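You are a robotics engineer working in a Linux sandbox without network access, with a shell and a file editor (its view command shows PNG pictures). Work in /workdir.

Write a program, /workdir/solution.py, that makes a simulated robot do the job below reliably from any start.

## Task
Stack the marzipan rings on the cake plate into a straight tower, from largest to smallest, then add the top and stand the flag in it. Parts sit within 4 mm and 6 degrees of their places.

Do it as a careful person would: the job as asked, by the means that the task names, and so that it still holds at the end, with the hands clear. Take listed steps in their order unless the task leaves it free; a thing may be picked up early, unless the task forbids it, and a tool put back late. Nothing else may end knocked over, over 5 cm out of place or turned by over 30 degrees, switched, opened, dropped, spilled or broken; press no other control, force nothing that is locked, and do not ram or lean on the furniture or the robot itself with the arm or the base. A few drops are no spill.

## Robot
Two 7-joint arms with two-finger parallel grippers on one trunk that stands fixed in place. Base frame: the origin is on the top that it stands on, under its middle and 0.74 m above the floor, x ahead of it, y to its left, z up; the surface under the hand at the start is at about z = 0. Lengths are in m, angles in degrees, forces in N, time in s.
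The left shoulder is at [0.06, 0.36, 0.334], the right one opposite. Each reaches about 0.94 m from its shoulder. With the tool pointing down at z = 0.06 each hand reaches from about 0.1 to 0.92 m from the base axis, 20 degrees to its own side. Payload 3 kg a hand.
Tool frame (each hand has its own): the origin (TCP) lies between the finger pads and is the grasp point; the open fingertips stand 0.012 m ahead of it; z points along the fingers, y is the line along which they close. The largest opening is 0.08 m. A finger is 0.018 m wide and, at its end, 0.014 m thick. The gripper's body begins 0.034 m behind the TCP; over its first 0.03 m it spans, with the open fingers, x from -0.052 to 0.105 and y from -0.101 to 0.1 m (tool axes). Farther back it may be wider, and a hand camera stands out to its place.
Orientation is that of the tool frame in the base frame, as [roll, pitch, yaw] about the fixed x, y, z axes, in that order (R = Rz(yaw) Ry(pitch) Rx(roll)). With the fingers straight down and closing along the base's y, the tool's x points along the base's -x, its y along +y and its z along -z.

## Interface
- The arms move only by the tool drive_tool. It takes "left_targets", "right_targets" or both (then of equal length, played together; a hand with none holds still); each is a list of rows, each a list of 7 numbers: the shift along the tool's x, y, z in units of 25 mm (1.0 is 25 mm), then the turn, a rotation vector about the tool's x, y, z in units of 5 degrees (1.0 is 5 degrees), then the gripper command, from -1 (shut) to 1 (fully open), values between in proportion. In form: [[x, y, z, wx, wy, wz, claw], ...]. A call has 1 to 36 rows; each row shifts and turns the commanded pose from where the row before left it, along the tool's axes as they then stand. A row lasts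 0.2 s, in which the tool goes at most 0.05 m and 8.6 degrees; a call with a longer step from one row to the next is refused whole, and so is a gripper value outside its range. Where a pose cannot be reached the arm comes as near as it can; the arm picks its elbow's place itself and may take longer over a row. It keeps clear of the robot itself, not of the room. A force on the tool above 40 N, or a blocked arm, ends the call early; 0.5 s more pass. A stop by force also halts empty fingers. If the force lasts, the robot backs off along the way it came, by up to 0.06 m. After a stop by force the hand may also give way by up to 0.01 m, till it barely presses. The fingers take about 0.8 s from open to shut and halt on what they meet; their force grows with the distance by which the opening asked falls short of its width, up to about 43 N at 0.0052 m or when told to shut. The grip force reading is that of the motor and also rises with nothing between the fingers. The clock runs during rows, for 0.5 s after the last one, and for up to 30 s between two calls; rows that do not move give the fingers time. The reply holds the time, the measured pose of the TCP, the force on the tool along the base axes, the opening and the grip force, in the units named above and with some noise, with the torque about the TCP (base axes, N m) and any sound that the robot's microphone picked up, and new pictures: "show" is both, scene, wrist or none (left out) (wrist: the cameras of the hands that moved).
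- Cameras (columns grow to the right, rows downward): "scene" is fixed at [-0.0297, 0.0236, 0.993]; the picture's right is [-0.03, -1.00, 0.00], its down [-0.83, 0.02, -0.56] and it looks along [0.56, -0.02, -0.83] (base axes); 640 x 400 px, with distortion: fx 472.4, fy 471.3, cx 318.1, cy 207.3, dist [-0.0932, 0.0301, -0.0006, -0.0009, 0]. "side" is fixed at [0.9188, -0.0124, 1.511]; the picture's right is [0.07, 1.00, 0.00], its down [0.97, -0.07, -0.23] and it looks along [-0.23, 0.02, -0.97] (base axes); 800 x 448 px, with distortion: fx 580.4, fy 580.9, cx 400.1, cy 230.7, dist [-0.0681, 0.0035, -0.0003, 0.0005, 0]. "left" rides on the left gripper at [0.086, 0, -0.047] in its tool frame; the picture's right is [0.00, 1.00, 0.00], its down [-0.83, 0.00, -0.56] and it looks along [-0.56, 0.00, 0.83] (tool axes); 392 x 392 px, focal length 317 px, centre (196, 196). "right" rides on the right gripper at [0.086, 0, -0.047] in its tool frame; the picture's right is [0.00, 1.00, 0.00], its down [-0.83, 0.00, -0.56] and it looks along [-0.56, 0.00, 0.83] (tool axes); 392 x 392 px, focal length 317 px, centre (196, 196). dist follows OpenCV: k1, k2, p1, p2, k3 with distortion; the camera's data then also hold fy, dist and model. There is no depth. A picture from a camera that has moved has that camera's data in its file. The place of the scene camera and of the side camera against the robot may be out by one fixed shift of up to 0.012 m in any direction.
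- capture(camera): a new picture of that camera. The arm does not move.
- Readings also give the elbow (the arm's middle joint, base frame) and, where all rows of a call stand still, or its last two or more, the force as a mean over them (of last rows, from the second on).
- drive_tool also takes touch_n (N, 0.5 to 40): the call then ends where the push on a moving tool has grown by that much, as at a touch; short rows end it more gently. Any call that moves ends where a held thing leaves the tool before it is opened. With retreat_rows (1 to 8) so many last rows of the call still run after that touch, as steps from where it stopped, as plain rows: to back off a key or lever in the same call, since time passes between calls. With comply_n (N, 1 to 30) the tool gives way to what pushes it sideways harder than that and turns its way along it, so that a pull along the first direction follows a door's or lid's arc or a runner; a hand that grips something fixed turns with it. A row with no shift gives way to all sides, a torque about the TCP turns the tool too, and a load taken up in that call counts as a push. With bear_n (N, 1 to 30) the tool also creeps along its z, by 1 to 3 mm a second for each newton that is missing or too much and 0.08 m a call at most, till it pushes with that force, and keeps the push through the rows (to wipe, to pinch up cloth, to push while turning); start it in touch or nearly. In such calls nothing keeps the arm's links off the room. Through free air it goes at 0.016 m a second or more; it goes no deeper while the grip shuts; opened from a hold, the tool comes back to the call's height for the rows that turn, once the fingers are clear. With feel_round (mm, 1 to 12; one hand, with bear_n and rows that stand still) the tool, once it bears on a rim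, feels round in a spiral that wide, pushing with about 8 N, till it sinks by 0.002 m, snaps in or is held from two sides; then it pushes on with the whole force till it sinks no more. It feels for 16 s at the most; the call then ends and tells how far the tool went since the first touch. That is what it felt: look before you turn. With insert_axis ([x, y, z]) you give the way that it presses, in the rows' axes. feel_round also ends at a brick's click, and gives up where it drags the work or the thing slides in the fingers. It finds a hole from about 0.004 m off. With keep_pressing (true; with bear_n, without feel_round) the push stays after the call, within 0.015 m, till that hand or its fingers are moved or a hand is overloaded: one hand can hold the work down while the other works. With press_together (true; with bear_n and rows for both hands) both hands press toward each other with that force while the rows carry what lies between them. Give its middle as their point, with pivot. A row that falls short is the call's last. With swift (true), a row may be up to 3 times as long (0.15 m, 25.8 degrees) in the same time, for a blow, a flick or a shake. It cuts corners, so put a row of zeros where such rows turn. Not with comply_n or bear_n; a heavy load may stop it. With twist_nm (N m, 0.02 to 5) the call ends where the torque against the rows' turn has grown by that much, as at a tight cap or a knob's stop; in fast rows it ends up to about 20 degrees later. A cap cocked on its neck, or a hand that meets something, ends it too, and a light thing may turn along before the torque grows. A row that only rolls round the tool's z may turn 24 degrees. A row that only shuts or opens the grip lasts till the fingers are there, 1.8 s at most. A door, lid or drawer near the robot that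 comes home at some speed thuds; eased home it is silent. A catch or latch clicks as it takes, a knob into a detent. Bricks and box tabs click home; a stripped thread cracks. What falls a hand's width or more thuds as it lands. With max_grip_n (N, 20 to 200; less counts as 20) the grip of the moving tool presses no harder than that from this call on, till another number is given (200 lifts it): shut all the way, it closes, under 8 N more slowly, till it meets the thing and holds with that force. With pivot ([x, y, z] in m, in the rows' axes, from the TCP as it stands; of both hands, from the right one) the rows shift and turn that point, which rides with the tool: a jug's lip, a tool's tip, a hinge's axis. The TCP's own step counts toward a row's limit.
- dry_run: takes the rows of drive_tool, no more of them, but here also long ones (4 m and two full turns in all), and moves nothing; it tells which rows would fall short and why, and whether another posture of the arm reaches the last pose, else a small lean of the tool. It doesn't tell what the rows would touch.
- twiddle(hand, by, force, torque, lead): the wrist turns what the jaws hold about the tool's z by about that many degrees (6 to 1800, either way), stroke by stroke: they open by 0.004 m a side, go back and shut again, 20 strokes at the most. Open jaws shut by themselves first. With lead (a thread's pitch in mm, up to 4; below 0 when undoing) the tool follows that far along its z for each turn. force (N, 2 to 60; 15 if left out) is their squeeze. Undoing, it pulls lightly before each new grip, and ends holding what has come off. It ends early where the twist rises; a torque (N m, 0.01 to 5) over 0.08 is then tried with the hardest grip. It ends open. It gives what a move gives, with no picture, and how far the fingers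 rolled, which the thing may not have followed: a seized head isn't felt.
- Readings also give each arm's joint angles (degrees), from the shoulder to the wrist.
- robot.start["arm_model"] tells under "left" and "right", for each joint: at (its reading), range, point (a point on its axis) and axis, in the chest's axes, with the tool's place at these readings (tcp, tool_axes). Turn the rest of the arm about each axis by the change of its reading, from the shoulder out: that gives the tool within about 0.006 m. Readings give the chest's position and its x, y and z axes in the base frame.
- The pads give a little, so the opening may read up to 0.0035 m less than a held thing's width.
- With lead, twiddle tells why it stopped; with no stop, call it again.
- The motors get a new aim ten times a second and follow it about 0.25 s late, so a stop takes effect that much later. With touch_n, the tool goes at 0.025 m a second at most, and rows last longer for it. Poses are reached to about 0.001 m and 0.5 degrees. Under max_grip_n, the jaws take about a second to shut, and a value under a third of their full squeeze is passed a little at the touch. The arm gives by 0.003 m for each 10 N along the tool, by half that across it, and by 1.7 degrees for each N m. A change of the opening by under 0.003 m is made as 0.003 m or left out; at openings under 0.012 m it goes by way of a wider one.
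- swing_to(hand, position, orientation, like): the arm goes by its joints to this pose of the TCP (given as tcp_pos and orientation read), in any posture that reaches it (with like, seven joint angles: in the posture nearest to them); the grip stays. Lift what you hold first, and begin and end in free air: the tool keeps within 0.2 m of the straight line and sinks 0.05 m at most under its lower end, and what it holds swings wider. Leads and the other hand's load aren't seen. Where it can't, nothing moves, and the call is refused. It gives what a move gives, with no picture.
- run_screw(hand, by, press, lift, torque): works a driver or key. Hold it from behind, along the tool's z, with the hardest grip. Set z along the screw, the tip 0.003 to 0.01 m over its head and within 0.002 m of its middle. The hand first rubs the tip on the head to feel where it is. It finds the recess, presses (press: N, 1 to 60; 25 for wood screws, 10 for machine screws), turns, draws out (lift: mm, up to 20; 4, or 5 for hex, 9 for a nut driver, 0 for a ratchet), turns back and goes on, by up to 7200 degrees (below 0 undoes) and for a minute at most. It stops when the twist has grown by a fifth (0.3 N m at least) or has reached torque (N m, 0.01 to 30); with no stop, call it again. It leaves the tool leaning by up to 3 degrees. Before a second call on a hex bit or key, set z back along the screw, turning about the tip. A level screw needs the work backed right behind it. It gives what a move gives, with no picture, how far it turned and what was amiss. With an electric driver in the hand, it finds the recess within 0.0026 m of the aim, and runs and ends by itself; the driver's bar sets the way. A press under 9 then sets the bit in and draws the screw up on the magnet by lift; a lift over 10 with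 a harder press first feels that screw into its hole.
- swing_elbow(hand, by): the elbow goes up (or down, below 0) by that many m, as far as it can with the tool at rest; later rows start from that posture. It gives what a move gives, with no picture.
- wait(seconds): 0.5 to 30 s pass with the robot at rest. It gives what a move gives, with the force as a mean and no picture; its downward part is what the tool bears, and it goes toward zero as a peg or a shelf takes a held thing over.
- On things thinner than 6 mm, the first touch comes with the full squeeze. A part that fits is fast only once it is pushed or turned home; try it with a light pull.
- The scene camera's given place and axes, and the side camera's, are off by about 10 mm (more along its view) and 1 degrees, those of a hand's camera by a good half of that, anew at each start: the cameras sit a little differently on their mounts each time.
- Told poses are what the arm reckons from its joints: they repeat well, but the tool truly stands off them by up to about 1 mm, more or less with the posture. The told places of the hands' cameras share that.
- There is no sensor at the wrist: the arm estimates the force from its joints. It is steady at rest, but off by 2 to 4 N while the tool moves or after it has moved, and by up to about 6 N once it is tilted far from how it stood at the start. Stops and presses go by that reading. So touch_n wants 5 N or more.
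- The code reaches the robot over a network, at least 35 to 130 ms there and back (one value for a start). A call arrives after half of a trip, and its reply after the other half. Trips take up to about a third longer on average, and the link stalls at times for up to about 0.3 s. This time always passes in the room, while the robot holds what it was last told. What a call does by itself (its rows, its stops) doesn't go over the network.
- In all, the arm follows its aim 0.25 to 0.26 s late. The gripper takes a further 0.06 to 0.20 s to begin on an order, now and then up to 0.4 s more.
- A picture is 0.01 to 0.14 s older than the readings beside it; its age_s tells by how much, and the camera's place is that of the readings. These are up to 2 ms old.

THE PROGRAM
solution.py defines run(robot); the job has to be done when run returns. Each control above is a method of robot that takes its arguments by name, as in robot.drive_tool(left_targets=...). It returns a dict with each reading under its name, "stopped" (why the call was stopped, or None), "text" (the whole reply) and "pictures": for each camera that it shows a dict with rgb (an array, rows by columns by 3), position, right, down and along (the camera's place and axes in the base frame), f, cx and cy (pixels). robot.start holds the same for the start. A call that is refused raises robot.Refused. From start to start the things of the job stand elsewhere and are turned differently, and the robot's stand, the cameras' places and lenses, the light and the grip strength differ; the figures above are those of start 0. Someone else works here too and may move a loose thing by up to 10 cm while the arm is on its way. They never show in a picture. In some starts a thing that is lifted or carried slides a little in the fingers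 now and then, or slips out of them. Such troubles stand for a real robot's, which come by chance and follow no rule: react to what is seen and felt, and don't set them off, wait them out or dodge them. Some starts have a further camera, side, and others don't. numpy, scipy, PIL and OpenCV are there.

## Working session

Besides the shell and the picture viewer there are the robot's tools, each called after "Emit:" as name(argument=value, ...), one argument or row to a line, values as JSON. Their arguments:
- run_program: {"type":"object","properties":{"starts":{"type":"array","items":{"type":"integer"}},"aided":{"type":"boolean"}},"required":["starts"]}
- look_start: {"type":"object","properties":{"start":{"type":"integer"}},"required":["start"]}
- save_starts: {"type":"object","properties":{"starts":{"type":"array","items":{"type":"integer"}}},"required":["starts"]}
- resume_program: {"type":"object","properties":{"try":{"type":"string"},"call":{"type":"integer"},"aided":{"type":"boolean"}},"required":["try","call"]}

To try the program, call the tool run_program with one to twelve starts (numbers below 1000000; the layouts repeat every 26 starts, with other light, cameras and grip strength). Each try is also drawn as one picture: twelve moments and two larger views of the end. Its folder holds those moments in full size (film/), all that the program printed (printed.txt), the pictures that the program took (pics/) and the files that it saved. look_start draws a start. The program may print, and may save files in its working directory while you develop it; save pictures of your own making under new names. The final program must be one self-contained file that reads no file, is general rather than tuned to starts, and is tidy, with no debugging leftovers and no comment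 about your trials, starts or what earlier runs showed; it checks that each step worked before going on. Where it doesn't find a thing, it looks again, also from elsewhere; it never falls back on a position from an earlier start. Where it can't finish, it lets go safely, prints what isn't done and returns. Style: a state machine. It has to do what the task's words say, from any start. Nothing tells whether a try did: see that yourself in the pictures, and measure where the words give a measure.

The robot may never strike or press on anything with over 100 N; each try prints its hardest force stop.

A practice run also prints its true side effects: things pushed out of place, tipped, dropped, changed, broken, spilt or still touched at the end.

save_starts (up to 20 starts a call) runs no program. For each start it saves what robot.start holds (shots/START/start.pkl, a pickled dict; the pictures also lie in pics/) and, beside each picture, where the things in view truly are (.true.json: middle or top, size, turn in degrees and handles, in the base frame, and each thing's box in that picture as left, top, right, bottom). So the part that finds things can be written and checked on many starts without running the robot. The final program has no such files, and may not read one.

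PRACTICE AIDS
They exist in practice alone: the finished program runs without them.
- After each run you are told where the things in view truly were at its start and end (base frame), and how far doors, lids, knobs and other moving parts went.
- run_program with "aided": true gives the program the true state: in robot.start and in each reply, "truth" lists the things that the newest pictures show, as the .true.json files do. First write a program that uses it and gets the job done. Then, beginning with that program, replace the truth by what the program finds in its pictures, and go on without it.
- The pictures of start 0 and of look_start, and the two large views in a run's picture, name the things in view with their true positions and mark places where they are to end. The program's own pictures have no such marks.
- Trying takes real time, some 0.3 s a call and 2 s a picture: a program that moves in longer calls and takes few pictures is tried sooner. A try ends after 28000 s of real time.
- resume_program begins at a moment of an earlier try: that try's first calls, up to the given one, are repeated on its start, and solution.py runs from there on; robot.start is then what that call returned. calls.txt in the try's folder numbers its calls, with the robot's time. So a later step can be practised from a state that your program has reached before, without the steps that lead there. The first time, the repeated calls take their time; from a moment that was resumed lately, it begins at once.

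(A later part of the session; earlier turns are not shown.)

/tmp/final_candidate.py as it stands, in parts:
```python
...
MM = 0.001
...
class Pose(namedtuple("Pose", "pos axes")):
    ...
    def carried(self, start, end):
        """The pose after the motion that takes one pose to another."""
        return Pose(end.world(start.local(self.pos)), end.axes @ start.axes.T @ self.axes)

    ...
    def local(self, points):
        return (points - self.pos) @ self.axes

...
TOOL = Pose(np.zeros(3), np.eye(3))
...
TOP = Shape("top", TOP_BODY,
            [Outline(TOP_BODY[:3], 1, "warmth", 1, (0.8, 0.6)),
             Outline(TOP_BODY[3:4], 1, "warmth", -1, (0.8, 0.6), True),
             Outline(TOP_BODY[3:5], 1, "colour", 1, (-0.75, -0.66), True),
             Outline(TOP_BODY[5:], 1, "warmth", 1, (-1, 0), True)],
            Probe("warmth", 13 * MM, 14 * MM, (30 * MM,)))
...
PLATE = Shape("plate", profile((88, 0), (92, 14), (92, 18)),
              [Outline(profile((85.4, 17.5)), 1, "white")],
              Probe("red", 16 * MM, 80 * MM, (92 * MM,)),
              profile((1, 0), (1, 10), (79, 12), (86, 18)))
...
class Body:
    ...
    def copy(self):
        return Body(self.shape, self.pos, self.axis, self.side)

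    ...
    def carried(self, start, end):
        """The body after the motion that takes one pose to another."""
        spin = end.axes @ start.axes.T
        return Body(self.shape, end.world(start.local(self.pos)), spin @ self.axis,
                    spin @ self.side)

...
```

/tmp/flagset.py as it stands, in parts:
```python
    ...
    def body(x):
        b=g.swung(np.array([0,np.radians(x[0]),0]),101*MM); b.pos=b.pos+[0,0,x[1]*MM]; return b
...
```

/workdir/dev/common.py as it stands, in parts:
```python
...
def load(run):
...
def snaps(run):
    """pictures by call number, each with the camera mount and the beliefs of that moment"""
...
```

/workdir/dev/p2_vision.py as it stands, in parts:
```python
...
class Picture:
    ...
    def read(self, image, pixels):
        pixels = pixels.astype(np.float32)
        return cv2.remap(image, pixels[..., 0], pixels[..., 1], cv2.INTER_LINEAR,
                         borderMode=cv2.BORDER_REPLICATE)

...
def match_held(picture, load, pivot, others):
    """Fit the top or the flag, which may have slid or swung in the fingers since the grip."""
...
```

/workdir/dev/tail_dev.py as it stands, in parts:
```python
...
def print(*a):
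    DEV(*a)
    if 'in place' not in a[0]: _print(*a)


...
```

```bash
cd /workdir && cat > /tmp/topset.py <<'EOF'
import sys; sys.path.insert(0,'/workdir/dev')
exec(open('/workdir/dev/common.py').read())
from multiprocessing import Pool
def one(run):
    try: S=snaps(run)
    except Exception as e: return []
    out=[]; g=None
    for n,p in S.items():
        if not (p.load and p.load.shape is TOP): g=None; continue
        if g is None: g=p.load.copy()
        o=[o for o in p.truth or [] if o['name']=='marzipan top']
        if not o or not ('carry' in p.tag or 'lower' in p.tag): continue
        c=p.posture.told.local(np.array(o[0]['centre']))
        others=[b for s,b in p.before.items() if s is not PLATE]
        f=match_held(p,g,10*MM,others); e=f.body.carried(p.tool,TOOL)
        out.append((run,n,(c-g.middle)*1000,(e.middle-c)*1000,o[0]['tilt'],f.body.tilt,f.share,f.seen))
    return out
runs=[os.path.basename(d) for d in sorted(glob.glob('/workdir/runs/0[2-4]*_start*')) if os.path.exists(d+'/log.pkl') and os.path.basename(d)[:3] in ('020','022','023','024','026','027','038','043')]
with Pool(4) as P: A=sum(P.map(one,runs),[])
print(len(A), np.mean([a[3] for a in A],0), np.std([a[3] for a in A],0))
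for a in A:
    if np.linalg.norm(a[2])>3 or np.linalg.norm(a[3][:2])>1.8 or abs(a[4]-a[5])>2 or a[6]<.7: print(a[0],a[1],'slide',a[2],'err',a[3],'tilt',a[4],round(a[5],1),round(a[6],2),round(a[7],2))
EOF
python3 /tmp/topset.py
```

```text
72 [ 0.16  0.05 -0.97] [0.84 0.64 0.88]
022_start51 177 slide [0.07 1.28 1.14] err [-0.51 -2.35 -0.54] tilt 0 0.4 0.89 0.62
026_start70 152 slide [-0.46  0.26  0.84] err [ 0.   -0.26 -2.31] tilt 0 3.8 0.94 0.59
026_start72 149 slide [-1.72 -0.67  1.46] err [ 1.72  0.79 -1.47] tilt 1 0.1 1.0 0.33
026_start75 236 slide [-1.25 -0.76  0.08] err [0.9  1.28 2.57] tilt 1 7.5 0.39 0.27
026_start75 252 slide [-3.12  0.    1.66] err [ 3.02  0.64 -2.11] tilt 0 0.5 0.69 0.31
026_start75 272 slide [ 0.07  0.08 -0.75] err [-0.56  0.59  1.81] tilt 3 8.4 0.81 0.33
026_start75 286 slide [-2.36 -0.9   2.46] err [ 2.06  1.62 -1.19] tilt 0 3.3 0.68 0.33
026_start75 302 slide [-0.12 -1.07  0.05] err [-0.32  1.74  1.61] tilt 3 8.6 0.81 0.33
027_start75 254 slide [-1.74 -0.21  5.95] err [ 1.85  0.11 -1.78] tilt 0 0.5 0.93 0.36
027_start77 148 slide [-0.25  0.88  1.25] err [-0.5  -1.    0.04] tilt 0 2.5 0.79 0.69
038_start95 149 slide [0.6  0.57 4.33] err [-0.39 -0.42 -1.66] tilt 2 0.5 0.91 0.28
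038_start98 155 slide [-1.36  0.41  0.12] err [ 1.36 -0.41 -0.12] tilt 2 0.4 0.6 0.06
```

```bash
cd /workdir && sed -n 1,58p dev/p2_vision.py; sed -n 358,516p dev/p2_vision.py; sed -n 318,334p dev/p5_job.py; grep -n -i -E "DEV|truth|debug|open\(|trial|start [0-9]|TEST" solution.py; python3 -m pyflakes solution.py 2>&1 | head; cp solution.py /tmp/final_candidate2.py; rm -rf dev_bak_043; cp -r dev dev_bak_043; md5sum solution.py
```

```text
# -------------------------------------------------------------------- vision

CHANNELS = {
    "red": lambda r, g, b: r,
    "green": lambda r, g, b: g,
    "warmth": lambda r, g, b: r - b,
    "white": lambda r, g, b: 3 * r - 2 * b,
    "icing": lambda r, g, b: b / (r + 30),
    "straw": lambda r, g, b: r + g - b,
    "brass": lambda r, g, b: -200 * b / (g + 10),
    "cloth": lambda r, g, b: r - 2 * g + b / 2,
}


# The tool's pose as told, and how it shifts and turns with each of the first six joints.
Posture = namedtuple("Posture", "told screws")


class Picture:
    """A hand camera's picture.  Its pose follows the calibration of that camera."""

    def __init__(self, camera, shot, posture, gap):
        self.camera, self.gap = camera, gap
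        axes = Camera.axes_of(shot) @ camera.told.axes.T
        self.posture = Posture(Pose(posture.told.pos, axes), posture.screws)
        self.focal, self.centre = shot["f"], np.array([shot["cx"], shot["cy"]]) - 0.5
        self.rgb = np.asarray(shot["rgb"], dtype=np.float32)
        self.size = np.array(self.rgb.shape[1::-1])
        self.crusts = {}

    @property
    def tool(self):
        return self.camera.tool(self.posture)

    @property
    def pose(self):
        tool, mount = self.tool, self.camera.mount
        return Pose(tool.world(mount.pos), tool.axes @ mount.axes)

    def project(self, points):
        """Pixels and depths of points."""
        local = self.pose.local(points)
        depth = np.maximum(local[..., 2], 0.01)
        return self.centre + self.focal * local[..., :2] / depth[..., None], depth

    def rays(self, step):
        """Lines of sight through a grid of pixels, by rows and columns."""
        pixels = np.stack(np.meshgrid(*(np.arange(0, n, step) for n in self.size)), axis=-1)
        local = np.dstack([(pixels - self.centre) / self.focal, np.ones(pixels.shape[:2])])
        return local @ self.pose.axes.T

    def channel(self, name, depth):
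        """Warmth is red less blue; crust is warmth with the icing lines filled in."""
        if name == "colour":
            return self.rgb
        if name != "crust":
            return np.ascontiguousarray(CHANNELS[name](*np.moveaxis(self.rgb, -1, 0)))
        warmth = self.channel("warmth", depth)

    @staticmethod
    def images(picture):
        image = picture.channel("icing", 1)
        return [cv2.GaussianBlur(image, (0, 0), blur) for blur in (3, 1)]

    @staticmethod
    def sample(picture, image, slides, points):
        """The image at the points after each slide, with mean 0 and spread 1."""
        moved = points @ np.swapaxes(rotation(slides[..., 3:]), -1, -2) + slides[..., None, :3]
        pixels = picture.project(picture.tool.world(moved))[0]
        values = map_coordinates(image, [pixels[..., 1], pixels[..., 0]], order=1, mode="nearest")
        values -= values.mean(axis=-1, keepdims=True)
        return values / (values.std(axis=-1, keepdims=True) + 1e-6)

    def follow(self, picture):
        """The part as it now lies in the tool frame, or None if it is not recognised."""
        images = self.images(picture)
        seen = np.flatnonzero(picture.shows(picture.tool.world(self.points), 0))

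        def refine(slide):
            for image, look in zip(images, self.looks):
                def misses(scaled):
                    values = self.sample(picture, image, scaled * self.SPREAD, self.points[seen])
                    return np.concatenate([np.tanh(values - look[seen]) / 2, scaled])

                slide = least_squares(misses, slide / self.SPREAD, diff_step=1e-3,
                                      xtol=1e-3).x * self.SPREAD
            values = self.sample(picture, images[1], slide, self.points[seen])
            return np.mean(values * self.looks[1][seen]), slide

        likeness, slide = refine(self.slide)
        if likeness < 0.85:
            few = seen[::len(seen) // 300 + 1]
            rough = self.sample(picture, images[0], self.SLIDES, self.points[few])
            likeliest = self.SLIDES[np.argsort(-rough @ self.looks[0][few])[:6]]
            likeness, slide = max([(likeness, slide), *map(refine, likeliest)],
                                  key=lambda result: result[0])
        if likeness < 0.6:
            return None
        self.slide = slide
        return self.body.carried(TOOL, Pose(slide[:3], rotation(slide[3:])))


def likely_places(picture, shape, z, count):
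    """Places on the level z where the picture looks most like the shape."""
    probe, cell = shape.probe, 2.5 * MM
    values, places = picture.from_above(probe.channel, z + probe.height, cell)
    rim = int(max(probe.lows) / cell) + 2
    padded = np.pad(values, rim, constant_values=np.nan)

    def shifted(offset):
        row, column = rim + np.round(offset[:2] / cell).astype(int)
        return padded[row:row + values.shape[0], column:column + values.shape[1]]

    score = np.zeros_like(values)
    for out in spokes(24):
        low = np.max([shifted(out * radius) for radius in probe.lows], axis=0)
        score += np.nan_to_num(np.clip(shifted(out * probe.high) - low, -20, 70)) / 24
    score = cv2.GaussianBlur(score, (0, 0), 1)
    peaks = np.argwhere((score == cv2.dilate(score, np.ones((9, 9)))) & (score > 14))
    peaks = sorted(map(tuple, peaks), key=lambda peak: -score[peak])
    return [places[peak] - UP * probe.height for peak in peaks[:count]]


def iced(picture, ring):
    """Whether the ring shows its iced face.  Its underside is plain."""
    radii = ring.shape.radius - np.arange(5, 12, 2) * MM
    points = ring.frame.world(radii[:, None, None] * spokes(300) + 15 * MM * UP)
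    values = picture.read(picture.channel("icing", 1), picture.project(points)[0])
    return np.ptp(np.percentile(values[picture.shows(points)], [50, 95])) > 0.13


def cloth_share(pictures, flag, direction):
    """Share of a cloth flying in this direction that shows red in the pictures."""
    points = flag.cloth_points(direction)
    red = []
    for picture in pictures:
        pixels = picture.project(points)[0][None]
        values = picture.read(picture.channel("cloth", 1), pixels)[0]
        red.extend(values[picture.shows(points)] > 40)
    return sum(red) / max(len(red), len(points))


def fly_cloth(pictures, flag):
    """Turn the flag's cloth to where the pictures show it; return how much of it they show."""
    directions = spokes(36) @ flag.frame.axes.T
    shares = np.array([cloth_share(pictures, flag, direction) for direction in directions])
    best = np.argmax(shares + (np.roll(shares, 1) + np.roll(shares, -1)) / 2)
    flag.side = directions[best]
    return shares[best]


BOARD_HEIGHT = 11.2 * MM
# The board's corners, measured from the flag holder, which is a part of it.
BOARD = (np.array([-0.295, -0.481]), np.array([0.045, 0.379]))


def board_contrast(picture, board):
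    """How clearly the picture shows the edges of a dark board at this pose."""
    corners = np.column_stack([box_corners(*BOARD)[[0, 1, 3, 2]], np.zeros(4)])
    sides = np.roll(corners, -1, axis=0) - corners
    rim = corners + np.linspace(0.05, 0.95, 25)[:, None, None] * sides
    outward = 9 * MM * unit(np.cross(UP, sides))
    inside, outside = (board.world(rim + k * outward).reshape(-1, 3) for k in (-1, 1))
    inner, outer = (picture.read(picture.rgb, picture.project(points)[0][None])[0]
                    for points in (inside, outside))
    steps = np.minimum(np.linalg.norm(outer - inner, axis=1), 60)
    steps = steps[picture.shows(inside) & picture.shows(outside)]
    return steps.sum() / max(len(steps), 30)


def stray_marzipan(picture, bodies, board, plate):
    """Votes by pixel: for marzipan over the board that is none of the bodies, against all else.

    The middle of the plate has no vote, as it reflects the rings.
    """
    marzipan = (picture.channel("icing", 1) < 0.5) & (picture.channel("warmth", 1) > 20)
    marzipan = cv2.morphologyEx(marzipan.astype(np.uint8), cv2.MORPH_CLOSE, np.ones((5, 5))) > 0
    marzipan = marzipan[::2, ::2]
    eye, rays = picture.pose.pos, picture.rays(2).reshape(-1, 3)
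    ground = eye + rays * (BOARD_HEIGHT - eye[2]) / np.minimum(rays[:, 2:], -0.01)
    plain = picture.shows(eye + 0.2 * rays)
    plain &= np.linalg.norm(ground - plate.pos, axis=1) > RINGS[0].radius
    for body in bodies:
        plain &= ~body.covers(eye, eye + rays, 2.5 * MM)
    over_board = box_distance(board.local(ground)[:, :2], *BOARD) < -5 * MM
    votes = plain * np.where(marzipan.ravel(), over_board, -2.0)
    return cv2.pyrUp(votes.reshape(marzipan.shape))


def find_tumbled(pictures, shape, bodies, board, plate):
    """Find a part that lies any way up, by trying poses against its silhouettes."""
    maps = [stray_marzipan(picture, bodies, board, plate) for picture in pictures]

    def votes(points):
        return np.mean([picture.read(stray, picture.project(points)[0])
                        for picture, stray in zip(pictures, maps)], axis=0)

    random = np.random.default_rng(0)
    cloud = plate.pos + random.uniform([-0.2, -0.2, 0], [0.2, 0.2, 0.25], (800, 800, 3))
    cloud = cloud[votes(cloud) > 0.3]
    if len(cloud) < 30:
        return None
    circles = product(shape.radius - np.array([3, 15]) * MM, (-5 * MM, 5 * MM))
    core = np.concatenate([spokes(12) @ turn("z", 7.5 * k) * radius + z * UP
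                           for k, (radius, z) in enumerate(circles)])
    spins = Rotation.random(20000, random).as_matrix()
    middles = random.choice(cloud, len(spins)) - spins @ core[0]
    for scale in 0.7 ** np.arange(9):
        scores = votes(middles[:, None] + core @ spins.swapaxes(1, 2)).mean(axis=1)
        best = np.argsort(-scores)[:100]
        middle, axis = middles[best[0]], spins[best[0], :, 2]
        middles = middles[best].repeat(30, axis=0) + random.normal(0, 8 * MM * scale, (3000, 3))
        spins = rotation(random.normal(0, 0.25 * scale, (3000, 3))) @ spins[best].repeat(30, axis=0)
    axis = np.copysign(1, axis @ (UP + 0.2 * unit(middle - plate.pos))) * axis
    return Body(shape, middle - 8 * MM * axis, axis) if scores.max() > 0.2 else None



    def survey(self):
        """Measure the tower by its flanks.  It is taken down to the lowest part that is askew."""
        hand, bodies = self.hand, [Body(b.shape, b.pos, b.axis) for b in (self.plate, *self.tower)]
        plate, *parts = bodies
        pictures = [self.look(hand, (plate.pos + self.seat()) / 2, 0.29, -hand.side * yaw, -18)
                    for yaw in (45, 105, 165)]
        others = parts + list(self.loose.values())
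        fit(list(product(pictures, bodies)), dict.fromkeys(bodies, STACKED), others)
        for level, part in enumerate(parts):
            found = compare(pictures, part, [other for other in others if other is not part])
            if found.good(seen=0) and apart(part.pos, plate.pos) > ASKEW:
                print(f"{part.shape.name}: has moved, {apart(part.pos, plate.pos) / MM:.1f} mm off")
                self.tower[level] = part
                self.sound = min(self.sound, level)
        self.survey_due = False
        return self.choose
36:    """Rotation vector of the shortest turn from straight up to the axis."""
1677:        tightest = min(self.leeway(shape, part.pos), 5 * MM) - 0.5 * MM
1682:                self.leeway(shape, part.pos + step) > tightest
python3.13: No module named pyflakes
268037f43c7c621d93f2d568f005de41  solution.py
```

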